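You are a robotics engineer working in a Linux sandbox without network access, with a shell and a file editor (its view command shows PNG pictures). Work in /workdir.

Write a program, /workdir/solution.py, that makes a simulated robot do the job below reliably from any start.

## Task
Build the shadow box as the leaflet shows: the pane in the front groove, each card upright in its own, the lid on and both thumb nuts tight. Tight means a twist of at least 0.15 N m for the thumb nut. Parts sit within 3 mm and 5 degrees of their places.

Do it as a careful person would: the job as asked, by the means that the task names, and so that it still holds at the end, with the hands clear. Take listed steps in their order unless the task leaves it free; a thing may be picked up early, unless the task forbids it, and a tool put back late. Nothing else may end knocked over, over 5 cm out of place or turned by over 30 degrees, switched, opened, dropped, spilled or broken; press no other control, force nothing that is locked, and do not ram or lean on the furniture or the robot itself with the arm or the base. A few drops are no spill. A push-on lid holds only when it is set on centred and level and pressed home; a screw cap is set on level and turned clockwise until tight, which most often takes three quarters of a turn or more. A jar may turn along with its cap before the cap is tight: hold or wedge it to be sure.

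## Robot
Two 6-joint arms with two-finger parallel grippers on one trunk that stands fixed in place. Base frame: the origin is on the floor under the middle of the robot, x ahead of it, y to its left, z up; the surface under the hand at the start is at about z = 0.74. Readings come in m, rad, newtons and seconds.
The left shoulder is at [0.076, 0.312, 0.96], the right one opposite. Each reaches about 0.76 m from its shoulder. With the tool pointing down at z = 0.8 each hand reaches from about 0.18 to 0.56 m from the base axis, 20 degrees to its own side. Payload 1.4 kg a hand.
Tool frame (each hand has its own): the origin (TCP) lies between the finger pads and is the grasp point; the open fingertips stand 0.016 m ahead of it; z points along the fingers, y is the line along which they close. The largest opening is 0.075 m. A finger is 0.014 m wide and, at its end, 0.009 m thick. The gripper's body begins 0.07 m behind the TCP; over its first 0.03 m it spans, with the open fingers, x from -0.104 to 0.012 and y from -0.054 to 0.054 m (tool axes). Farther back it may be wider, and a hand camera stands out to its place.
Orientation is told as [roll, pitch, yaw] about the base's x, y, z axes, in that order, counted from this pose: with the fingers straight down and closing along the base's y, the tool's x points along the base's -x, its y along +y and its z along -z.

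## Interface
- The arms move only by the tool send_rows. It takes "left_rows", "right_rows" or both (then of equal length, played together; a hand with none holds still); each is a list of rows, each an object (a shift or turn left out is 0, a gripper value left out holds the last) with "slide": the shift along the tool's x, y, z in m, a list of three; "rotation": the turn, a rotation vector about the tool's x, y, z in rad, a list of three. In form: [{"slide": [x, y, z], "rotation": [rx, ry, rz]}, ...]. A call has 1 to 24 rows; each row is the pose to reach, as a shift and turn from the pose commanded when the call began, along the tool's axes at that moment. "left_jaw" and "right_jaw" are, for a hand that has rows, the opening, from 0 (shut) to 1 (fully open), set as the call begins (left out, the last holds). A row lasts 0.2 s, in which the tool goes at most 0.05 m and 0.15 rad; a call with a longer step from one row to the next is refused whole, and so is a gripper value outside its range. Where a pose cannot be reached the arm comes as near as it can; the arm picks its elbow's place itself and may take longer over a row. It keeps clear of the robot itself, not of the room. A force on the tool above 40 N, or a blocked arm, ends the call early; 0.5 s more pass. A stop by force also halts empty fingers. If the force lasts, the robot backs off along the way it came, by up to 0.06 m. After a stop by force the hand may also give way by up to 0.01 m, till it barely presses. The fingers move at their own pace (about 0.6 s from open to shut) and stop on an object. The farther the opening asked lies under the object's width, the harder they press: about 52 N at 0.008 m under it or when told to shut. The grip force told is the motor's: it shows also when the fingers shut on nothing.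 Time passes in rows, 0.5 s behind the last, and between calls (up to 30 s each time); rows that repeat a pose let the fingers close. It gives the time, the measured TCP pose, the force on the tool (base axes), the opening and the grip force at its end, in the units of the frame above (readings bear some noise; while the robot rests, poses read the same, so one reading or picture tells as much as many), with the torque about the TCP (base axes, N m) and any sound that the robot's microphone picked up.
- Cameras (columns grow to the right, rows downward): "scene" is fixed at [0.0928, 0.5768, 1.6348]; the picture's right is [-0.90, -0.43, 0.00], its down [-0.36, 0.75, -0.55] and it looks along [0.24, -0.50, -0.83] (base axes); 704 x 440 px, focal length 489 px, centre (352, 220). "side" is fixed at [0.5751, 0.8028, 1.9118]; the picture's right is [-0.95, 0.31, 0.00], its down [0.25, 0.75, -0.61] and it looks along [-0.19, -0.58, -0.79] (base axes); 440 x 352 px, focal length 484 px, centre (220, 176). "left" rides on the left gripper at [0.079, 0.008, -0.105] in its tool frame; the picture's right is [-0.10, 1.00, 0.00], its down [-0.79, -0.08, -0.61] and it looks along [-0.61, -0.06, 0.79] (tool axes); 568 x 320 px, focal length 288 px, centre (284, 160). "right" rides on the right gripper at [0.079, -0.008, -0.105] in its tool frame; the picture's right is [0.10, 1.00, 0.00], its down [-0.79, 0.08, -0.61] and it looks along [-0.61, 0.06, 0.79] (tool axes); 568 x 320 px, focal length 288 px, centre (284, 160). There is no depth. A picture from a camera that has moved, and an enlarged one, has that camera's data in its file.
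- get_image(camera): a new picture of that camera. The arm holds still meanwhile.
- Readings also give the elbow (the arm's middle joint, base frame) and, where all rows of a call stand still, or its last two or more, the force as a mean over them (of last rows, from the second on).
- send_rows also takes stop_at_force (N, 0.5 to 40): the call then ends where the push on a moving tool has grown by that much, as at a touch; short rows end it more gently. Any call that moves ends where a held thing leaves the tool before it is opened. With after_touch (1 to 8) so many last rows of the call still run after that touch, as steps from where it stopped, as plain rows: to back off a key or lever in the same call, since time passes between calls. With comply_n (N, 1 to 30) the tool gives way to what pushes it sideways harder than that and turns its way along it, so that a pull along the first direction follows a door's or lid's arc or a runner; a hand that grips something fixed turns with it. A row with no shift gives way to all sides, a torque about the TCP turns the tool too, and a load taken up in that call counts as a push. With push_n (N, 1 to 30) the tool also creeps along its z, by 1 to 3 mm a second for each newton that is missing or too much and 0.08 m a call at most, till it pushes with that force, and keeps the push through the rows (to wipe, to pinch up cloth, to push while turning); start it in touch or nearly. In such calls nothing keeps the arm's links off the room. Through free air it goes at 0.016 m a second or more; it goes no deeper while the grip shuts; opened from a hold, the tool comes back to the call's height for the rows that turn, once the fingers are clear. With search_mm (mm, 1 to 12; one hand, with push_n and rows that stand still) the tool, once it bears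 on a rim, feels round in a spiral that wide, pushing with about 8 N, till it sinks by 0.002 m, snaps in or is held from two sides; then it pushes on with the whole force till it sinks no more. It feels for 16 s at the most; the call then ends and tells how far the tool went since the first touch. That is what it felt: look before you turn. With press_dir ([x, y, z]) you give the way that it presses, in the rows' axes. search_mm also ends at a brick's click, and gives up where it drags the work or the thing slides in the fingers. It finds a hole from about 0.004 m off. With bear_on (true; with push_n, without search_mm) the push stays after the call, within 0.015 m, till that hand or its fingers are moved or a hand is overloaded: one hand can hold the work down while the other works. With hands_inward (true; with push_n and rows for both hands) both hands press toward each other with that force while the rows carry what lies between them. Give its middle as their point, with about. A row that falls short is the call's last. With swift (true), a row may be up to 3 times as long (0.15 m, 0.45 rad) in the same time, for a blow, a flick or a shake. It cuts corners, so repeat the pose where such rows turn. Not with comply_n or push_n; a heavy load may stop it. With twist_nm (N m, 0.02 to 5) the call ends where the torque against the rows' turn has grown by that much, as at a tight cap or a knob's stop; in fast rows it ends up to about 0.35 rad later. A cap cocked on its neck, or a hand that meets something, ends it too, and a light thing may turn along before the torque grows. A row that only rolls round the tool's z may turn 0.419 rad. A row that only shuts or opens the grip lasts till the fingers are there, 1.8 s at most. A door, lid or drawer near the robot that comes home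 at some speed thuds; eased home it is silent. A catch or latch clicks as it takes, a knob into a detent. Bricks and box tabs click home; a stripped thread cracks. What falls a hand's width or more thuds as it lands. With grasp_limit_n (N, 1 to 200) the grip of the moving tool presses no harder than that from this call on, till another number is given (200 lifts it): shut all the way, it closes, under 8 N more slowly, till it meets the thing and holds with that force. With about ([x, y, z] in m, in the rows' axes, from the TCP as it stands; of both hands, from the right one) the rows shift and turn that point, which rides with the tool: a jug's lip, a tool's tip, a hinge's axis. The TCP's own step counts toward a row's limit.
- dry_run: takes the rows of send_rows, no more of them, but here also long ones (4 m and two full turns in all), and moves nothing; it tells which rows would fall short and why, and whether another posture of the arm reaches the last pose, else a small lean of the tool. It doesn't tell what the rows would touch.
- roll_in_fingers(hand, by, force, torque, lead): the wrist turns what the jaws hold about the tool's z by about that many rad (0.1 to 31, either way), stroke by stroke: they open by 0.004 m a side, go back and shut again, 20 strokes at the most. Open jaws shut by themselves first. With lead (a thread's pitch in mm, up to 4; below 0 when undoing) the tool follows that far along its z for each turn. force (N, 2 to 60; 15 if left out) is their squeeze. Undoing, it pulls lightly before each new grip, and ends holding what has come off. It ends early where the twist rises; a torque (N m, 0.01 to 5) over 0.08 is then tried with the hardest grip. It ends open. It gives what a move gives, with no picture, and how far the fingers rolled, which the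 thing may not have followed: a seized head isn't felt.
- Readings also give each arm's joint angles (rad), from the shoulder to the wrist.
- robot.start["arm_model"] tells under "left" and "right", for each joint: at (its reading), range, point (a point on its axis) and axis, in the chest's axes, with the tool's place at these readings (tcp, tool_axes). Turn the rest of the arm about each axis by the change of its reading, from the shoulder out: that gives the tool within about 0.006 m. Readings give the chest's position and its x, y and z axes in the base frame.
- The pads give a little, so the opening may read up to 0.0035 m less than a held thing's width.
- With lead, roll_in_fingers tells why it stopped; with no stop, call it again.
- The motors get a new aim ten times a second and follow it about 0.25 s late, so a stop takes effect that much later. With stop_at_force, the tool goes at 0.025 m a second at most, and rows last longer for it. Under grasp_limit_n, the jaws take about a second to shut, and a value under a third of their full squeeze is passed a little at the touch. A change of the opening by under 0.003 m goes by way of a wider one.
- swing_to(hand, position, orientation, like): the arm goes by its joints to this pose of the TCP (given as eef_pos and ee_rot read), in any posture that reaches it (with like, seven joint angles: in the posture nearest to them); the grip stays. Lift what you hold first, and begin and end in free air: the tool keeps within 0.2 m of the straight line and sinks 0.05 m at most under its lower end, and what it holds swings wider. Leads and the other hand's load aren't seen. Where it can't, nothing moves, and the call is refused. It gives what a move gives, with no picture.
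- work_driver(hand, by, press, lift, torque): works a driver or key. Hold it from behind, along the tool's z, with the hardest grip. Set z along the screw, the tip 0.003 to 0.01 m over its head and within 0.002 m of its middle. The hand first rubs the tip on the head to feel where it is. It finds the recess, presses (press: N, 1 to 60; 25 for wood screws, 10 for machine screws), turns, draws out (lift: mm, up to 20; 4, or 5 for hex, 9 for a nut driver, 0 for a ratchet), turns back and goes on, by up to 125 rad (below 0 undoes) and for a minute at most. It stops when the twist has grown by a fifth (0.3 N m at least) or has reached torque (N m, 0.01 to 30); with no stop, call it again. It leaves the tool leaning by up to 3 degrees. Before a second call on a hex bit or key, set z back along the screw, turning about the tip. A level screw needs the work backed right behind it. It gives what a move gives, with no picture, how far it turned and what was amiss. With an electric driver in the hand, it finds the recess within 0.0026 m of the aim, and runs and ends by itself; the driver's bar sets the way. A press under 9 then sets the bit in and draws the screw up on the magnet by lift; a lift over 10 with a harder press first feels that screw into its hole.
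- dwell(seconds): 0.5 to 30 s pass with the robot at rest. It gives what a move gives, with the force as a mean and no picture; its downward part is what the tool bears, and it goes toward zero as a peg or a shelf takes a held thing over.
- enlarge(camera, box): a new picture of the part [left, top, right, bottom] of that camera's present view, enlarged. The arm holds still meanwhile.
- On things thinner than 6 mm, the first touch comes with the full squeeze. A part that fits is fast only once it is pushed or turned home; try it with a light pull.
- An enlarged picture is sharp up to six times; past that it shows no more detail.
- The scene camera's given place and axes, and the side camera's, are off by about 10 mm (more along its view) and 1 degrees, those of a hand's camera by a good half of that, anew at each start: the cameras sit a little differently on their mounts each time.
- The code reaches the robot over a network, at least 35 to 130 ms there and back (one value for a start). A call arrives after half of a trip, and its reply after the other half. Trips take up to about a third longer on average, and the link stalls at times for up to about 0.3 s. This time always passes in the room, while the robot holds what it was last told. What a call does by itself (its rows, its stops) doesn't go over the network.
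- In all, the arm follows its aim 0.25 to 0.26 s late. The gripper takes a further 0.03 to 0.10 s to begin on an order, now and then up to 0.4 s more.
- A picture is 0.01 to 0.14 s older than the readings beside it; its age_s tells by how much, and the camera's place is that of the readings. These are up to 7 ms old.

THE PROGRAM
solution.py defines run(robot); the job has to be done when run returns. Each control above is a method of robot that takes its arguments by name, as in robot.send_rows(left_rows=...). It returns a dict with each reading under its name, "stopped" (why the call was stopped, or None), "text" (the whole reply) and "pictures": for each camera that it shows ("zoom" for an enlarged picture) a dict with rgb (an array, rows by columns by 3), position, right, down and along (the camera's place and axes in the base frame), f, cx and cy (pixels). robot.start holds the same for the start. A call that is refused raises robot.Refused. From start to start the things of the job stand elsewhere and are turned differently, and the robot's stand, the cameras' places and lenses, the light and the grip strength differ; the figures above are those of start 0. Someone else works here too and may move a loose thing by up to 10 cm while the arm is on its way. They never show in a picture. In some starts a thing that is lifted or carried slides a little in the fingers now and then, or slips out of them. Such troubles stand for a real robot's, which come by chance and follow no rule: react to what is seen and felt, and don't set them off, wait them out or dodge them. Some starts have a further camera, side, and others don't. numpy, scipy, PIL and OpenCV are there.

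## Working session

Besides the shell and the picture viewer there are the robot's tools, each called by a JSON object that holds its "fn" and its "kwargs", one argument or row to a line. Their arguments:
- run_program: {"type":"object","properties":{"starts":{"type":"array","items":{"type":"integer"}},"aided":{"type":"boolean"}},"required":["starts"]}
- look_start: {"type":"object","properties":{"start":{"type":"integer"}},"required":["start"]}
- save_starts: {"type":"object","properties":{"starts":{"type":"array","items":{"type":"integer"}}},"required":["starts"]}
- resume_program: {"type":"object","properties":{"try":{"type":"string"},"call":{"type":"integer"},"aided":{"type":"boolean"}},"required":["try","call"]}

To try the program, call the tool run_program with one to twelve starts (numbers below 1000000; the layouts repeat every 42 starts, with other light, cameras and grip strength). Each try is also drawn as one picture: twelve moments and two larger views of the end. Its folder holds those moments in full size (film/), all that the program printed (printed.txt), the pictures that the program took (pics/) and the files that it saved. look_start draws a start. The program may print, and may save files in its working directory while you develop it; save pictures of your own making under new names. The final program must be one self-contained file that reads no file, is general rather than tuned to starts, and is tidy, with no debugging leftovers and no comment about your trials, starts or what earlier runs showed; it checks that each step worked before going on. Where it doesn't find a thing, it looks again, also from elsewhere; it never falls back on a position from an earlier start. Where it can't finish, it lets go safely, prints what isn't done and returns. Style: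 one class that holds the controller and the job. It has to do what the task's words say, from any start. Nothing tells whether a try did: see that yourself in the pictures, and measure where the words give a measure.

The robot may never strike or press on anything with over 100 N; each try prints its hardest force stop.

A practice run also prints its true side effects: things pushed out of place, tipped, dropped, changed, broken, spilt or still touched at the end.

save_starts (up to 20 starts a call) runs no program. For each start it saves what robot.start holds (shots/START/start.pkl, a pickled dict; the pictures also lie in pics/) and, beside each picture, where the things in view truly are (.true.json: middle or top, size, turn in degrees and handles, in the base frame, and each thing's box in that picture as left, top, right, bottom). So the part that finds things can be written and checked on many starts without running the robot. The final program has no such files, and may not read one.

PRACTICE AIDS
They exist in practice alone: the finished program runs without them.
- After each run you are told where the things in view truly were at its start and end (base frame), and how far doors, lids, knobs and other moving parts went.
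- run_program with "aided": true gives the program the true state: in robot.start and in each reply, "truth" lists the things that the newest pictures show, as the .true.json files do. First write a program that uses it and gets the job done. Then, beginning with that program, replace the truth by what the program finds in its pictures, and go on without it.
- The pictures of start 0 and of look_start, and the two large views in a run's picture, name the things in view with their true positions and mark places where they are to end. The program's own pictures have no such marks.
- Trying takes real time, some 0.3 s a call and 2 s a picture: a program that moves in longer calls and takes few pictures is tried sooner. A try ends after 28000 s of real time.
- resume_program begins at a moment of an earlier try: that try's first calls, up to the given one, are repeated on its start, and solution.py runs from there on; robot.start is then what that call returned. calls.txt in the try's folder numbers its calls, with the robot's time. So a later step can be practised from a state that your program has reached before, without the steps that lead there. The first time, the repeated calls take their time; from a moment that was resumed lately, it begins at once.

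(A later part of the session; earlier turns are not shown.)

```bash
cd /workdir && wc -l src/*.py && cat mk.sh && cat tmp/main.py && cat src/a_head.py src/e_vision.py
```

```text
  100 src/a_head.py
   52 src/b_arm.py
  101 src/c_shapes.py
  121 src/d_parts.py
   44 src/d_zgrips.py
  225 src/e_vision.py
   77 src/f_space.py
  239 src/g_motion.py
  278 src/h_sight.py
  137 src/i_plan.py
  471 src/j_job.py
 1845 total
#!/bin/bash
# mk.sh [main-file]: development build
cat src/*.py tmp/debug.py ${1:-tmp/main.py} > solution.py && python -c "import solution"
def main(b):
    b.build(); log('DONE', b.done)
"""Builds the shadow box: eight sheets from back to front, the lid, two thumb nuts.

Things are found by fitting the edges of their known shapes to the pictures: roughly in
the fixed camera, then closely in the hand cameras, relative to the fingers.
"""
import itertools
from contextlib import suppress
from types import SimpleNamespace

import cv2
import numpy as np
from scipy.optimize import least_squares, linear_sum_assignment
from scipy.sparse.csgraph import dijkstra
from scipy.spatial import ConvexHull
from scipy.spatial.transform import Rotation

MM = 0.001
DEG = np.pi / 180
TABLE = 0.74


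# ---------------------------------------------------------------- poses (4 x 4 matrices)

def shift(x=0.0, y=0.0, z=0.0):
    offset = np.stack(np.broadcast_arrays(x, y, z), -1)
    pose = np.tile(np.eye(4), offset.shape[:-1] + (1, 1))
    pose[..., :3, 3] = offset
    return pose


def turn(x=0.0, y=0.0, z=0.0):
    vector = np.stack(np.broadcast_arrays(x, y, z), -1)
    pose = np.tile(np.eye(4), vector.shape[:-1] + (1, 1))
    pose[..., :3, :3] = Rotation.from_rotvec(vector.reshape(-1, 3)).as_matrix().reshape(vector.shape + (3,))
    return pose


def inverse(pose):
    back = pose.copy()
    back[..., :3, :3] = np.swapaxes(pose[..., :3, :3], -1, -2)
    back[..., :3, 3:] = -back[..., :3, :3] @ pose[..., :3, 3:]
    return back


def apply(pose, points):
    moved = np.asarray(points) @ np.swapaxes(pose[..., :3, :3], -1, -2)
    return moved + (pose[..., None, :3, 3] if pose.ndim > 2 else pose[:3, 3])


def step_pose(step):
    return shift(*step[:3]) @ turn(*step[3:])


def step_between(a, b):
    """Shift and rotation vector that lead from pose a to pose b, in a's axes."""
    rel = inverse(a) @ b
    return np.r_[rel[:3, 3], Rotation.from_matrix(rel[:3, :3]).as_rotvec()]


def along(a, b, shares):
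    """Poses on the straight way from a to b."""
    step = np.multiply.outer(step_between(a, b), shares)
    return a @ shift(*step[:3]) @ turn(*step[3:])


def gap(a, b):
    step = step_between(a, b)
    return np.linalg.norm(step[:3]), np.linalg.norm(step[3:])


def close(a, b):
    distance, angle = gap(a, b)
    return distance < 0.022 and angle < 0.2


def standing(x, y, yaw, z=TABLE):
    return shift(x, y, z) @ turn(z=yaw)


def yaw_of(pose):
    return np.arctan2(pose[..., 1, 0], pose[..., 0, 0])


def level(pose):
    return standing(pose[0, 3], pose[1, 3], yaw_of(pose))


def wrap(angle, period=2 * np.pi):
    return (angle + period / 2) % period - period / 2


def grid(*axes):
    return np.stack(np.meshgrid(*axes, indexing='ij'), -1).reshape(-1, len(axes))


SAME = np.eye(4)
DOWN = turn(y=np.pi)
FACINGS = turn(z=np.array([0, np.pi]))




# ---------------------------------------------------------------- pictures

def chroma(rgb):
    logs = np.log(np.asarray(rgb, np.float32) + 12)
    return logs[..., 0] - logs[..., 1], logs[..., 2] - logs[..., 1]


def white_balance(picture):
    """Channel gains that make the robot's dark parts grey."""
    rgb = cv2.blur(np.asarray(picture['rgb'], np.float32), (5, 5)).reshape(-1, 3)
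    dark = rgb[(rgb.mean(1) > 25) & (rgb.mean(1) < 75) & (np.hypot(*chroma(rgb)) < 0.25)]
    return np.float32(np.median(dark[:, 1:2] / dark, axis=0)) if len(dark) > 100 else np.ones(3, np.float32)


def likeness(colour, rgb):
    """From 0 to 1: how well pixels suit a colour. An overexposed pixel may be further off in hue."""
    hue, leeway, palest, deepest, darkest, brightest = colour
    red, blue = chroma(rgb)
    off = abs(wrap(np.degrees(np.arctan2(blue, red)) - hue, 360))
    depth, level, glare = np.hypot(red, blue), rgb.mean(-1), np.clip(rgb.max(-1) - 220, 0, 25)
    room = [(leeway + glare - off) / 6, (depth - palest * (1 - glare / 80)) / 0.05, (deepest - depth) / 0.05,
            (level - darkest) / 20, (brightest - level) / 20]
    return np.clip(np.min(room, axis=0) + 0.5, 0, 1)


def tinted(inner, outer):
    """From 0 to 1: how much the inner pixels look like the outer ones under the pale blue veil of a clear sheet."""
    veil = inner - 0.72 * outer
    level, blue = veil.mean(-1), veil[..., 1:].mean(-1) - veil[..., 0]
    return np.clip(np.min([(level - 12) / 12, (95 - level) / 20, (blue - 2.5) / 4, (26 - blue) / 8], axis=0) + 0.5, 0, 1)


def camera_pose(picture):
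    pose = shift(*picture['position'])
    pose[:3, :3] = Rotation.from_matrix(np.array([picture['right'], picture['down'], picture['along']]).T).as_matrix()
    return pose


def make_lens(picture, pose):
    return SimpleNamespace(pose=pose, f=picture['f'], centre=np.array([picture['cx'], picture['cy']]) - 0.5,
                           size=np.array(picture['rgb'].shape[1::-1]))


def make_view(picture, pose, gains):
    """A picture with its lens, its camera's pose, and the things that may block its sight."""
    image = cv2.GaussianBlur(np.asarray(picture['rgb'], np.float32) * gains, (0, 0), 0.7)
    return SimpleNamespace(**vars(make_lens(picture, pose)), image=image, blockers=[], layers={})


def project(view, points):
    local = apply(inverse(view.pose), points)
    return local[..., :2] / np.maximum(local[..., 2:], 0.005) * view.f + view.centre


def rays(view, pixels):
    return np.c_[(pixels - view.centre) / view.f, np.ones(len(pixels))] @ view.pose[:3, :3].T


def in_frame(view, pixels, border=2):
    return ((pixels > border) & (pixels < view.size - 1 - border)).all(-1)


def sample(image, pixels):
    pixels = np.float32(pixels)
    return cv2.remap(image, pixels[..., 0], pixels[..., 1], cv2.INTER_LINEAR, borderMode=cv2.BORDER_REPLICATE)


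def covered(view, things):
    """One where the opaque ones of these (shape, pose) lie in the picture, zero elsewhere."""
    mask = np.zeros(view.image.shape[:2], np.float32)
    for shape, pose in things:
        for solid in shape.solids if shape.opaque else ():
            if (apply(inverse(view.pose) @ pose, solid)[:, 2] > 0.005).all():
                cv2.fillConvexPoly(mask, cv2.convexHull(np.int32(project(view, apply(pose, solid)).round())), 1)
    return mask


def colour_score(views, parts, poses, probes=48):
    """From 0 to 1 for each pose: how well the parts' colours fill their outlines and stay within them."""
    parts = [part for part in parts if part[0].opaque]
    within, around = np.zeros((2, len(poses), 2))
    for view in views:
        sight = 1 - covered(view, view.blockers)
        blur = 3 * MM * view.f / np.linalg.norm(poses[:, :3, 3].mean(0) - view.pose[:3, 3])
        cameras = np.float32((inverse(view.pose) @ poses)[:, :3])
        for shape, offset in parts:
            if shape.colour not in view.layers:
                view.layers[shape.colour] = cv2.GaussianBlur(likeness(shape.colour, view.image), (0, 0), blur)
            layers = np.pad(np.dstack([view.layers[shape.colour] * sight, sight]), ((1, 1), (1, 1), (0, 0)))
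            points = apply(offset, np.vstack([shape.inside[:probes], shape.outside[::48 // probes]]))
            for batch in (slice(first, first + 20000) for first in range(0, len(poses), 20000)):
                local = cameras[batch] @ np.float32(np.c_[points, np.ones(len(points))].T)
                pixels = local[:, :2] * (view.f / np.maximum(local[:, 2:], 0.005)) + np.float32(view.centre[:, None] + 1)
                found = sample(layers, pixels.swapaxes(1, 2))
                within[batch] += found[:, :probes].sum(1)
                around[batch] += found[:, probes:].sum(1)
    return within[:, 0] / (within[:, 1] + 0.4 * probes * len(parts) + 1e-9) * (1 - around[:, 0] / (around[:, 1] + 1))


def likely_poses(views, parts, poses, count):
    """The poses with the best colour scores; no two alike."""
    if len(poses) > 4000:
        poses = poses[np.argsort(-colour_score(views, parts, poses, 8))[:max(4000, len(poses) // 25)]]
    score, best = colour_score(views, parts, poses), []
    while len(best) < count and score.max() > 0:
        best.append(poses[score.argmax()])
        near = np.linalg.norm(poses[:, :3, 3] - best[-1][:3, 3], axis=1) < 20 * MM
        score[near & (poses[:, :3, 0] @ best[-1][:3, 0] > 0.94)] = -1
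    return best


def visible_edges(view, shape, pose, blockers, rough=False, limit=600):
    """The shape's edge points that the view shows (rough: on its silhouette), with their outward normals."""
    eye = view.pose[:3, 3]
    sight = apply(inverse(pose), eye) - shape.points
    faces = [(normals * sight).sum(1) > 0 for normals in (shape.first, shape.second)]
    outline = faces[0] != faces[1]
    index = np.flatnonzero(outline | (faces[0] & shape.sharp))
    index = index[in_frame(view, project(view, apply(pose, shape.points[index])))]
    points = shape.points[index]
    pixels = project(view, apply(pose, points))
    tangent = project(view, apply(pose, points + MM * shape.along[index])) - pixels
    normal = tangent[:, ::-1] * [1, -1] / np.maximum(np.linalg.norm(tangent, axis=1), 1e-9)[:, None]
    outward = project(view, apply(pose, points + MM * (shape.first + shape.second)[index])) - pixels
    normal *= np.where((outward * normal).sum(1) < 0, -1, 1)[:, None]
    column, row = np.clip(pixels + 2.5 * normal, 0, view.size - 1).round().astype(int).T
    border = outline[index] & (covered(view, [(shape, pose)])[row, column] == 0)
    keep = np.flatnonzero(border | (not rough))
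    for other, where in blockers:
        keep = keep[~hidden_by(other, where, eye, apply(pose, points[keep]))]
    if len(keep) > limit:
        keep = keep[np.linspace(0, len(keep) - 1, limit).astype(int)]
    return SimpleNamespace(points=points[keep], pixels=pixels[keep], normal=normal[keep], border=border[keep],
                           outline=outline[index][keep], length=np.linalg.norm(tangent[keep], axis=1))


def edge_candidates(view, shape, edges, reach):
    """For each edge point, offsets along its normal and how clear an edge of the shape lies there."""
    offsets = np.arange(-reach - 2.5, reach + 2.6, 0.5)
    line = edges.pixels[:, None] + offsets[None, :, None] * edges.normal[:, None]
    tangent = (edges.normal[:, ::-1] * [1, -1])[:, None]
    colours = sum(sample(view.image, line + k * tangent) for k in (-2, -1, 0, 1, 2)) / 5
    level = np.sqrt(colours[:, 1:-1].mean(-1) + 20) / 11
    slope = np.linalg.norm(colours[:, 2:] - colours[:, :-2], axis=-1) / level
    before, peak, after = slope[:, 3:-5], slope[:, 4:-4], slope[:, 5:-3]
    offsets = offsets[5:-5] + 0.25 * np.clip((before - after) / np.minimum(before + after - 2 * peak, -1e-6), -1, 1)
    if shape.opaque:
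        alike = likeness(shape.colour, colours)
        inner, outer = np.maximum(alike[:, :-10], alike[:, 2:-8]), alike[:, 10:]
        suits = np.where(edges.outline[:, None], inner, np.minimum(inner, outer))
        suits = np.where(edges.border[:, None], inner * (1 - 0.75 * np.minimum(outer, alike[:, 8:-2])), suits)
    else:
        suits = np.where(edges.outline[:, None], tinted(colours[:, :-10], colours[:, 10:]), 0.5)
    clear = np.clip((peak - 1.5) / 5, 0, 1) * (peak > before) * (peak >= after) * suits
    return offsets, clear * (1 + 0.25 * np.log1p(peak / 10))


def fit(views, parts, pose, sigma, reaches=(6, 4, 3, 2), prior=None):
    """Moves the pose of a rigid group of (shape, offset) till its edges lie on those in the views.

    sigma: how far it may stray from the prior, along and about its own axes. reaches: how far
    edges are sought in each round, in pixels. Gives the pose, the share of the visible edge
    points that are matched, their number, and how firmly the pose is held (as a matrix root).
    """
    prior = pose if prior is None else prior
    stiffness = np.diag(1 / np.square(sigma))
    for reach in reaches:
        sets, placed = [], [(shape, pose @ offset) for shape, offset in parts]
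        for view, (shape, offset) in itertools.product(views, parts):
            edges = visible_edges(view, shape, pose @ offset, view.blockers + placed, reach > 3)
            if len(edges.points) > 3:
                edges.points = apply(offset, edges.points)
                sets.append((view, edges, *edge_candidates(view, shape, edges, reach)))
        if not sets:
            return SimpleNamespace(pose=pose, share=0.0, count=0, firm=np.sqrt(stiffness))
        for width in (0.7 * reach, 0.45 * reach, 0.3 * reach):
            normal_matrix, pull, matched = stiffness.copy(), stiffness @ step_between(pose, prior), []
            for view, edges, offsets, clear in sets:
                local = apply(inverse(view.pose) @ pose, edges.points)
                moved = ((project(view, apply(pose, edges.points)) - edges.pixels) * edges.normal).sum(1)
                miss = offsets - moved[:, None]
                merit = clear / (1 + np.square(miss / width)) ** 2
                best = merit.argmax(1)[:, None]
                weight, error = (np.take_along_axis(a, best, 1)[:, 0] for a in (merit, miss))
                slope = np.c_[edges.normal, -(edges.normal * local[:, :2]).sum(1) / local[:, 2]] * view.f / local[:, 2:]
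                slope = slope @ view.pose[:3, :3].T @ pose[:3, :3]
                rows = np.c_[slope, np.cross(edges.points, slope)]
                weight = weight / (2.0 * width) ** 2
                normal_matrix += rows.T @ (rows * weight[:, None])
                pull += rows.T @ (error * weight)
                matched.append((np.minimum(clear, 1) * np.exp(-0.5 * np.square(miss / 0.8))).max(1))
            pose = pose @ step_pose(np.linalg.solve(normal_matrix, pull))
    matched = np.concatenate(matched)
    spread = np.linalg.inv(normal_matrix) + np.diag(np.square([0.15 * MM] * 3 + [0.08 * DEG] * 3))
    return SimpleNamespace(pose=pose, share=matched.mean(), count=matched.sum(),
                           firm=np.linalg.inv(np.linalg.cholesky(spread)))


def reconcile(near, far):
    """The poses of two things on which two views agree best, given both fits in each; the far camera may be anywhere."""
    fits = [*near, *far]

    def poses(x):
        first, second, third = (found.pose @ step_pose(step) for found, step in zip(fits, x.reshape(3, 6)))
        return first, second, third, third @ inverse(first) @ second

    def misses(x):
        return np.concatenate([found.firm @ step_between(found.pose, pose) for found, pose in zip(fits, poses(x))])

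    return poses(least_squares(misses, np.zeros(18), x_scale=MM).x)[:2]


def best_of(fits):
    return max(fits, key=lambda found: found.count * found.share)


def clearly_better(found, other):
    """The first of two fits, unless the other one matches clearly more edges."""
    return other if other.count > 1.12 * found.count + 10 else found


def trusted(found, opaque=True):
    return found.share > (0.33 if opaque else 0.2) and found.count > 18
```

```bash
cd /workdir && cat src/j_job.py
```

```text
    # ------------------------------------------------------------ taking and placing

    def approach(self, hand, name, grip):
        tool = self.pose(name) @ grip
        self.make_way(hand, [self.raised(hand, tool, 0.13), tool])
        return self.travel(hand, self.raised(hand, tool, HOVER), KINDS[name].opening)

    def grasp(self, hand, name, grip):
        """Looks at the thing from just above it, and grips it. If that fails where the thing was expected, the grip is marked down."""
        stand, expected = self.things[name].on or name, self.pose(name)
        above = self.approach(hand, name, grip)
        if above and not self.locate(stand, [self.look(hand)]):
            self.hunt(stand)
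            above = close(expected, self.pose(name)) and self.approach(hand, name, grip)
        if not close(expected, self.pose(name)):
            return False
        if above and self.take(hand, name, grip):
            return True
        self.awkward[hand, name] += [0.1 * (gap(grip, other)[1] < 0.1) for other in KINDS[name].grips]
        return False

    def take(self, hand, name, grip):
        """Goes down round the thing and shuts the jaws. If they do not hold it then, the hand rises again."""
        goal = self.pose(name) @ grip
        if (self.settle(hand, shift(z=0.024) @ goal, 4 * MM, stop_at_force=20)
                and self.slide(hand, goal, stop_at_force=12) and self.settle(hand, goal, 2 * MM)):
            if self.pinch(hand, name):
                off = step_between(self.tool(hand), goal) * [1, 0, 1, 0, 1, 0]
                self.put(name, self.tool(hand) @ step_pose(off) @ inverse(grip), hand)
                self.taken[hand] = SimpleNamespace(pose=self.pose(name), offset=self.things[name].offset)
                return True
            self.set_jaws(hand, KINDS[name].opening)
        self.rise(hand, HOVER)
        return False

    def pinch(self, hand, name):
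        """Shuts the jaws. True if their opening then suits the thing."""
        self.set_jaws(hand, 0)
        least, most = KINDS[name].widths
        return least < self.opening(hand) < most

    def release(self, hand, name, pose, on=None):
        """Lets go of the thing, which then lies at this pose, and lifts the hand off."""
        self.put(name, pose, on)
        self.set_jaws(hand, 16 * MM if name in SHEETS else KINDS[name].opening)
        self.rise(hand, 0.06)

    def shove(self, name, plan):
        """Moves a thing over the table to where the plan wants it."""
        hand, grip, target = plan
        self.make_way(hand, [self.pose(name) @ grip, target @ grip])
        if not self.grasp(hand, name, grip):
            return
        lift = shift(z=26 * MM * (name not in HOLDERS))
        self.slide(hand, lift @ self.tool(hand), 0.006)
        self.slide(hand, lift @ target @ grip, 0.008)
        self.settle(hand, lift @ target @ grip, 3 * MM)
        self.slide(hand, inverse(lift) @ self.tool(hand), 0.006)
        self.release(hand, name, level(self.pose(name)))
        if not self.locate(name, [self.look(hand)]):
            self.hunt(name)

    def arrange(self, part):
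        """Brings the far sheets, the box and the part that is due within easy reach."""
        planners = {**dict.fromkeys(HOLDERS, self.plan_holder), 'box': self.plan_box, part: self.plan_part}
        for _ in range(4):
            plans = 0
            for name, planner in planners.items():
                plan = planner(name)
                if plan:
                    self.shove(name, plan)
                    plans += 1
            if not plans:
                return

    def best_seat(self, hand, name, seats):
        """The one of the seats that the hand reaches best as it holds the thing; at a nut it has to stand upright too."""
        grips = [inverse(self.things[name].offset)]
        if name in NUTS:
            grips.append(turn(z=yaw_of(grips[0] @ DOWN)) @ ON_NUT)
        rooms = [self.reach(hand, self.pose('box') @ seats @ move @ grip)[1] for move in KINDS[name].moves for grip in grips]
        return seats[np.min(rooms, axis=0).argmax()]

    def watch(self, hand, name, seat, anew=False):
        """Sends the other hand to where its camera shows the box and the thing (anew: not where it has looked from)."""
        other, tool = OTHER[hand], self.tool(hand)
        self.watched = self.mismatch = None
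        self.vantages = self.vantages if anew else []
        marks = [apply(self.pose(part), sparse(self.things[part].shape.points, 16)) for part in (name, 'box')]
        lowest = joints_for(hand, self.over(name, seat, 0) if self.family(hand) else tool)[0]
        options = self.viewpoints(other, np.mean(marks, axis=(0, 1)), self.keep_out(hand, lowest[None]), 0.025)
        eyes = (options.tools @ self.mount[other])[:, :3, 3]
        seen = (in_sight(eyes, marks[0], blocks_of(self.arm(hand))) * self.framed(other, options.tools, marks[0])
                + in_sight(eyes, marks[1], blocks_of(arm_parts(hand, lowest, 0.02)) + self.room[1:2])
                * self.framed(other, options.tools, marks[1]))
        plain = in_sight(marks[0].mean(0) + 0.6 * options.sight, marks[0], self.fixtures()[-1:])
        facing = np.minimum(abs(options.sight @ tool[:3, :2]), (0, 0.6) if name in SHEETS else (0.55, 0.35)).sum(1)
        way = joint_way(options.joints, self.joints(other))
        stale = sum(np.maximum(1 - np.linalg.norm(eyes - eye, axis=1) / 0.14, 0) for eye in self.vantages)
        merits = (1.5 * seen + facing + 0.75 * plain * (name in ('snow', 'pane')) - 2 * abs(options.distance - 0.33)
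                  - 0.3 * (way + options.odd) - 0.7 * stale)
        while np.isfinite(merits).any():
            best = merits.argmax()
            if self.route(other, options.joints[best], WIDEST)[1] and self.travel(other, options.tools[best], WIDEST):
                break
            merits[joint_way(options.joints, options.joints[best]) < 0.12] = -np.inf
        self.play(other, [self.aim[other]])
        self.vantages.append((self.tool(other) @ self.mount[other])[:3, 3])

    def watched_box(self, view):
        """The box as the watching hand sees it, or as it saw it before more of it got hidden; None if it does not."""
        found, before = self.refind('box', [view]), self.watched
        if before and before.count > 1.4 * found.count and found.share > 0.2 and gap(before.pose, found.pose)[0] < 8 * MM:
            return before
        return found if trusted(found) else None

    def observe(self, hand, name):
        """Measures the box for this hand. Gives the views that show it, this hand's first, set to agree on it."""
        far, near = self.look(OTHER[hand], self.corners('box', name)), self.look(hand)
        self.watched = self.watched_box(far)
        guess, sigma = self.watched.pose if self.watched else self.pose('box'), BETWEEN_HANDS
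        if self.watched and self.mismatch is not None:
            guess, sigma = self.mismatch @ guess, BETWEEN_HANDS / 3
        near.box = self.find('box', [near], [guess], sigma)
        seen = trusted(near.box)
        if not seen:
            near.box = fit([], [], guess, sigma)
        self.put('box', near.box.pose)
        if not self.watched:
            return [near] * seen
        mismatch = near.box.pose @ inverse(self.watched.pose)
        if seen:
            self.mismatch = mismatch
        far.pose, far.box = mismatch @ far.pose, SimpleNamespace(pose=near.box.pose, firm=self.watched.firm)
        return [near, far]

    def gauge(self, hand, views):
        """The tool pose that the held thing seems to have in the views, however it has slid in the fingers."""
        tool, name = self.tool(hand), self.family(hand)[0]
        as_taken = tool @ self.taken[hand].offset @ inverse(self.things[name].offset)
        held = self.find(hand, views, [tool, as_taken][:1 + (gap(tool, as_taken)[0] > 3 * MM)], IN_FINGERS)
        if held.share < 0.4:
            x, z, angle = grid((-0.018, -0.006, 0.006, 0.018), (-0.005, 0.005, 0.015), np.arange(-24, 25, 8) * DEG).T
            held = clearly_better(held, self.find(hand, views, tool @ shift(x, 0, z) @ turn(y=angle), IN_FINGERS, 6))
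        if name in NUTS:
            starts = tool @ shift(*np.outer(self.mount[hand][:3, 3], (-0.04, 0, 0.04)))
            held = best_of([held, *(fit(views, self.parts(hand), start, IN_FINGERS, (3, 3, 2), tool) for start in starts)])
        return held

    def align(self, hand, name):
        """Measures the box, and how the hand holds the thing. False if either is not seen."""
        views = self.observe(hand, name)
        held = views and self.gauge(hand, views)
        if not (held and trusted(held, self.things[name].shape.opaque)):
            return False
        box, tool = self.pose('box'), held.pose
        if len(views) == 2:
            near, far = views
            box, tool = reconcile((near.box, fit([near], self.parts(hand), tool, IN_FINGERS, (3, 2))),
                                  (far.box, fit([far], self.parts(hand), tool, BETWEEN_HANDS, (6, 4, 3, 2))))
        self.put('box', box)
        self.put(name, tool @ self.things[name].offset, hand)
        return True

    def misfit(self, name, seat):
        """How far the thing's lower corners are off its seat: sideways at most, and above it at least and at most."""
        shape = self.things[name].shape
        corners = grid(*zip(shape.low[:2], shape.high[:2]), (0,)) * (name not in NUTS)
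        off = apply(inverse(self.pose('box') @ seat) @ self.pose(name), corners) - corners
        return SimpleNamespace(aside=np.hypot(off[:, 0], off[:, 1]).max(), low=off[:, 2].min(), high=off[:, 2].max())

    def inspect(self, hand, name, seat, heights):
        """Measures how a thing that was let go sits in the box, given the heights (mm) at which it may be."""
        views = self.observe(hand, name)
        if views:
            fits = [self.find(name, views, [self.pose('box') @ seat @ shift(z=height * MM)], ON_SEAT) for height in heights]
            found = max(fits, key=lambda one: one.share + 0.06 * (one is fits[0]))
            if trusted(found):
                self.put(name, found.pose, 'box')
                return self.misfit(name, seat)
        return None

    def seated(self, hand, name, seat, heights):
        """Whether the thing is seen to sit on its seat; the other hand looks from elsewhere before it says no."""
        for anew in (False, True):
            if anew:
                self.watch(hand, name, seat, anew)
            off = self.inspect(hand, name, seat, heights)
            self.put(name, self.pose('box') @ seat, 'box')
            if off and off.aside < 3 * MM and off.high < 2.5 * MM:
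                return True
        return False

    def over(self, name, seat, height):
        """The tool pose that holds the thing so many mm above its seat."""
        return self.pose('box') @ seat @ shift(z=height * MM) @ inverse(self.things[name].offset)

    def fetch(self, name):
        """Picks the thing up. Gives the hand and the seats that are open to it."""
        for _ in range(6):
            self.arrange(name)
            hand, grip, seats = self.choose(name)
            if self.grasp(hand, name, grip):
                self.rise(hand, 0.13)
                return hand, seats
        raise Stuck(f'the {name} could not be picked up')

    def centre(self, hand, name, seat, height, leeway):
        """Brings the held thing to that height (mm) straight above its seat. False if that cannot be seen to be so."""
        for attempt in range(7):
            box = self.pose('box')
            if not self.align(hand, name) or not close(box, self.pose('box')):
                return False
            off = self.misfit(name, seat)
            if off.aside < (leeway + 0.15 * attempt) * MM and off.high < (height + 4) * MM:
                return True
            self.slide(hand, self.over(name, seat, height), 0.006, stop_at_force=12)
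            self.settle(hand, self.over(name, seat, height), MM)
        return False

    def lower(self, hand, name, seat, height):
        return self.slide(hand, self.over(name, seat, height), 0.005, stop_at_force=12)

    def set_down(self, name, lowering):
        """Fetches the thing and tries to lower it into place, backing off and looking anew after each miss."""
        hand, seats = self.fetch(name)
        clear = KINDS[name].moves[-1][2, 3]
        for attempt in range(6):
            seat = self.best_seat(hand, name, seats)
            hover = self.raised(hand, self.over(name, seat, clear / MM), 0.012)
            self.make_way(hand, [hover])
            if not self.travel(hand, hover, step=0.025):
                continue
            self.watch(hand, name, seat, attempt > 0)
            if lowering(hand, name, seat):
                return hand, seat
            self.rise(hand, max(clear - self.misfit(name, seat).low, 0.005), step=0.008)
            if not self.locate('box', [self.look(OTHER[hand])]):
                self.hunt('box')
        raise Stuck(f'the {name} does not go into its place')

    # ------------------------------------------------------------ the steps of the leaflet

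    def lower_sheet(self, hand, name, seat):
        if not self.centre(hand, name, seat, 105, 2.0):
            return False
        for height in (88, 55):
            if not (self.lower(hand, name, seat, height) and self.align(hand, name)):
                return False
            off = self.misfit(name, seat)
            if off.aside > 4.5 * MM or off.low > (height + 8) * MM:
                return False
        heights = np.arange(55, 5, -1)
        height = heights[self.above_box(self.over(name, seat, heights)) > 2 * MM].min(initial=55)
        with suppress(Slipped):
            self.lower(hand, name, seat, height)
        return not self.family(hand) or self.misfit(name, seat).low < (height + 10) * MM

    def above_box(self, tools):
        """How far the shut fingers are from the box and its studs at these tool poses."""
        blocks = blocks_of((SHAPES[part], self.pose('box')) for part in ('box', 'studs'))
        return clearance(moved_balls(tools, finger_balls(3 * MM, 4 * MM)), blocks)

    def press_home(self, hand, name):
        """Presses on a sheet's top with the shut fingers. True if it is felt to be down in its groove."""
        kind, pose = KINDS[name], self.pose(name)
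        tool = pose @ kind.grips[np.argmax(self.ease(hand, pose, LIFT, kind.grips) - 4 * kind.awkward)]
        self.make_way(hand, [tool])
        for _ in range(2):
            self.travel(hand, self.raised(hand, tool, HOVER), 0)
            self.slide(hand, shift(z=(SHEET_DEPTH - 3) * MM) @ tool, 0.005, stop_at_force=10)
            height = self.above_box(self.tool(hand))
            self.rise(hand, HOVER)
            if height < 1.5 * MM:
                return True
        return False

    def insert(self, name):
        """Slides a sheet down its groove."""
        hand, seat = self.set_down(name, self.lower_sheet)
        self.release(hand, name, self.pose('box') @ seat, 'box')
        if not (self.seated(hand, name, seat, (0, 6, 12, 18)) or self.press_home(hand, name)):
            raise Stuck(f'the {name} does not sit in its groove')
        self.put(name, self.pose(name), 'box', SEATED[name])

    def lower_lid(self, hand, name, seat):
        if not self.centre(hand, name, seat, 21, 1.2):
            return False
        self.lower(hand, name, seat, 0)
        held = self.gauge(hand, [self.look(hand)])
        if trusted(held):
            self.put(name, held.pose @ self.things[name].offset, hand)
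        return trusted(held) and self.misfit(name, seat).high < 11 * MM

    def put_lid_on(self, name):
        hand, seat = self.set_down(name, self.lower_lid)
        self.lower(hand, name, seat, -1)
        self.release(hand, name, self.pose('box') @ seat, 'box')
        if not self.seated(hand, name, seat, (0, 6)):
            raise Stuck('the lid does not lie on the box')

    def lower_nut(self, hand, name, seat):
        """Sets the nut on the stud, feeling for its tip if need be."""
        if not self.centre(hand, name, seat, 13, 1.2):
            return False
        self.lower(hand, name, seat, THREAD_START - 3)
        for feel in (False, True):
            sunk = feel and self.feel_down(hand)
            if feel and not sunk or not self.align(hand, name):
                return False
            off = self.misfit(name, seat)
            if off.aside < (2 + sunk) * MM and off.low < (THREAD_START + 1.3 + 3 * sunk) * MM:
                return True
        return False

    def plan_stroke(self, hand, seat):
        """The seat, turned to the middle of the angles through which the hand can turn the nut, and half their range."""
        angles = self.angle_on(hand, seat) + np.arange(-60, 61) * 0.05
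        joints, room = self.reach(hand, self.round_stud(seat, angles))
        merits = np.minimum(room / 0.1, self.space(hand, NUT_JAWS, self.family('box'))(joints) / 0.02)
        best = 50 + merits[50:71].argmax()
        blocked = np.flatnonzero(merits < min(1, merits[best] - 0.2))
        low, high = blocked[blocked < best].max(initial=0) + 1, blocked[blocked > best].min(initial=120) - 1
        return seat @ turn(z=angles[(low + high) // 2]), min(high - low, 50) * 0.025

    def round_stud(self, seat, angles):
        return self.pose('box') @ seat @ turn(z=angles) @ ON_NUT

    def angle_on(self, hand, seat):
        return yaw_of(inverse(self.pose('box') @ seat) @ self.tool(hand) @ DOWN)

    def roll(self, hand, seat, end, **options):
        """Turns the hand about the stud to that angle. Gives the angle turned, and whether it was stopped."""
        start = self.angle_on(hand, seat)
        path = joints_for(hand, self.round_stud(seat, np.linspace(start, end, 60)))[0]
        stopped = not self.play(hand, self.paced(hand, path, 0.025), **options)
        return start - self.angle_on(hand, seat), stopped

    def regrip(self, hand, name, seat, angle):
        """Lets go of the nut on its stud, turns the hand back to that angle and grips the nut again."""
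        for _ in range(3):
            self.set_jaws(hand, NUT_JAWS)
            self.roll(hand, seat, angle)
            self.locate('box', [self.look(hand)])
            self.settle(hand, self.round_stud(seat, angle), 2 * MM)
            if self.pinch(hand, name):
                return
        raise Slipped(hand, name)

    def tighten(self, hand, seat, start):
        """Turns the gripped nut slowly, bearing down so that the box stays put. True if the twist is reached."""
        path = joints_for(hand, self.round_stud(seat, start - np.r_[np.zeros(6), np.arange(1, 19) * 0.03]))[0]
        self.play(hand, path - path[0] + self.aim[hand], push_n=15, twist_nm=0.42)
        return 'torque' in (self.now['stopped'] or '')

    def draw_back(self, seat, stud):
        """Aims the next stroke a little toward the stud's first place, if the strokes have dragged the box from there."""
        drift = (stud - self.pose('box') @ seat)[:2, 3]
        length = np.linalg.norm(drift)
        if length > 4 * MM:
            self.put('box', shift(*drift / length * min(length - 4 * MM, 3 * MM)) @ self.pose('box'))

    def screw_on(self, name):
        """Sets a nut on its stud and turns it down stroke by stroke till it is tight."""
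        hand, seat = self.set_down(name, self.lower_nut)
        seat = seat @ turn(z=self.angle_on(hand, seat))
        self.park(OTHER[hand], self.keep_out(hand, joints_for(hand, self.round_stud(seat, np.linspace(-1.5, 1.5, 5)))[0]))
        stud = self.pose('box') @ seat
        self.slide(hand, stud @ shift(z=-2 * MM) @ turn(z=-0.6) @ inverse(stud) @ self.tool(hand))
        total, stopped = 0.6, False
        while total < 9 * 2 * np.pi:
            height = max(THREAD_START * MM - total / (2 * np.pi) * PITCH, 0)
            self.put(name, self.pose('box') @ seat @ shift(z=height), 'box')
            seat, half = self.plan_stroke(hand, seat)
            self.regrip(hand, name, seat, half)
            if stopped and self.tighten(hand, seat, half):
                break
            self.draw_back(seat, stud)
            turned, stopped = self.roll(hand, seat, -half, twist_nm=0.2)
            total += max(turned, 0.5)
        else:
            raise Stuck(f'the {name} does not get tight')
        self.release(hand, name, self.pose('box') @ seat, 'box')
        self.watch(hand, name, seat)
        if not self.seated(hand, name, seat, (0, 5)):
            raise Stuck(f'the {name} is stuck above the lid')

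    def swing_upright(self, name, leaning, depth):
        """Takes the top of a leaning sheet between the open fingers and guides it over its slot, into which it drops."""
        hand, grip, _ = self.choose(name)
        slot = self.pose(name)
        lean = step_between(slot, leaning)[3] * np.linspace(1, 0, 20)
        tops = apply(shift(*leaning[:3, 3]) @ shift(*-slot[:3, 3]) @ slot @ turn(x=lean), [[0, 0, SHEET_HIGH * MM]])[:, 0]
        tips = apply(slot @ grip, finger_balls(0)[:, :3])[:, 2].min()
        tools = shift(*(tops - [*slot[:2, 3], tips + depth]).T) @ slot @ grip
        self.make_way(hand, tools[:1])
        if (self.travel(hand, self.raised(hand, tools[0], 0.035), 14 * MM)
                and self.settle(hand, tools[0], stop_at_force=12)
                and self.play(hand, self.paced(hand, joints_for(hand, tools)[0], 0.005), stop_at_force=12)):
            self.settle(hand, tools[-1])
            self.set_jaws(hand, 6 * MM)
        self.release(hand, name, slot, self.things[name].on)

    def recover_sheet(self, name):
        """Finds a sheet that has fallen back on its holder, and stands it up in its slot if it leans on the next one."""
        holder = next(holder for holder, sheets in HOLDERS.items() if name in sheets)
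        slot = IN_SLOTS[HOLDERS[holder].index(name)]
        for depth in (10, 12, 14, 16):
            self.put(name, self.pose(holder) @ slot)
            views = self.look_closely(name)
            if not (views and self.locate(holder, views)):
                break
            self.put(name, self.pose(holder) @ slot, holder)
            shifts = self.pose(name) @ shift(np.arange(-24, 25, 8) * MM)
            fits = [self.find(name, views, shifts @ rest, IN_HOLDER) for rest in SHEET_RESTS]
            found = best_of(fits)
            if not trusted(found, SHAPES[name].opaque):
                break
            if found is fits[0]:
                return self.put(name, found.pose, holder)
            self.swing_upright(name, found.pose, depth * MM)
        raise Stuck(f'the {name} has fallen')

    def recover(self, hand, name):
        """Finds a thing that has slipped out of the hand: a sheet on its holder, anything else on the table."""
        self.release(hand, name, level(self.pose(name)))
        if name in SHEETS:
            self.recover_sheet(name)
        else:
            self.hunt(name)

    def carry_out(self, name):
        """Does one step of the leaflet, anew if something slips out of a hand."""
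        step = self.insert if name in SHEETS else self.screw_on if name in NUTS else self.put_lid_on
        for _ in range(4):
            try:
                return step(name)
            except Slipped as slip:
                self.recover(slip.hand, slip.name)
        raise Stuck(f'the {name} keeps slipping')

    def put_back(self, hand):
        """Sets down what the hand holds where it was taken from."""
        name = self.family(hand)[0]
        place = self.taken[hand].pose @ inverse(self.things[name].offset)
        hover = self.raised(hand, place, 0.035)
        self.rise(hand, 0.1)
        self.make_way(hand, [hover])
        if self.travel(hand, hover):
            self.settle(hand, hover)
            if not self.slide(hand, place, 0.005, stop_at_force=8):
                self.feel_down(hand)
        else:
            self.slide(hand, shift(z=place[2, 3] - self.tool(hand)[2, 3]) @ self.tool(hand), 0.005, stop_at_force=8)
        self.release(hand, name, self.pose(name))

    def build(self):
        troubles = (Stuck, self.robot.Refused)
        try:
            self.survey()
            for name in STEPS[len(self.done):]:
                self.carry_out(name)
                self.done.append(name)
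        except troubles as trouble:
            print(f'Stopped: {trouble}. Not done: {", ".join(STEPS[len(self.done):])}.')
        for hand in SIDE:
            with suppress(*troubles):
                if self.family(hand):
                    self.put_back(hand)
                self.park(hand)
```

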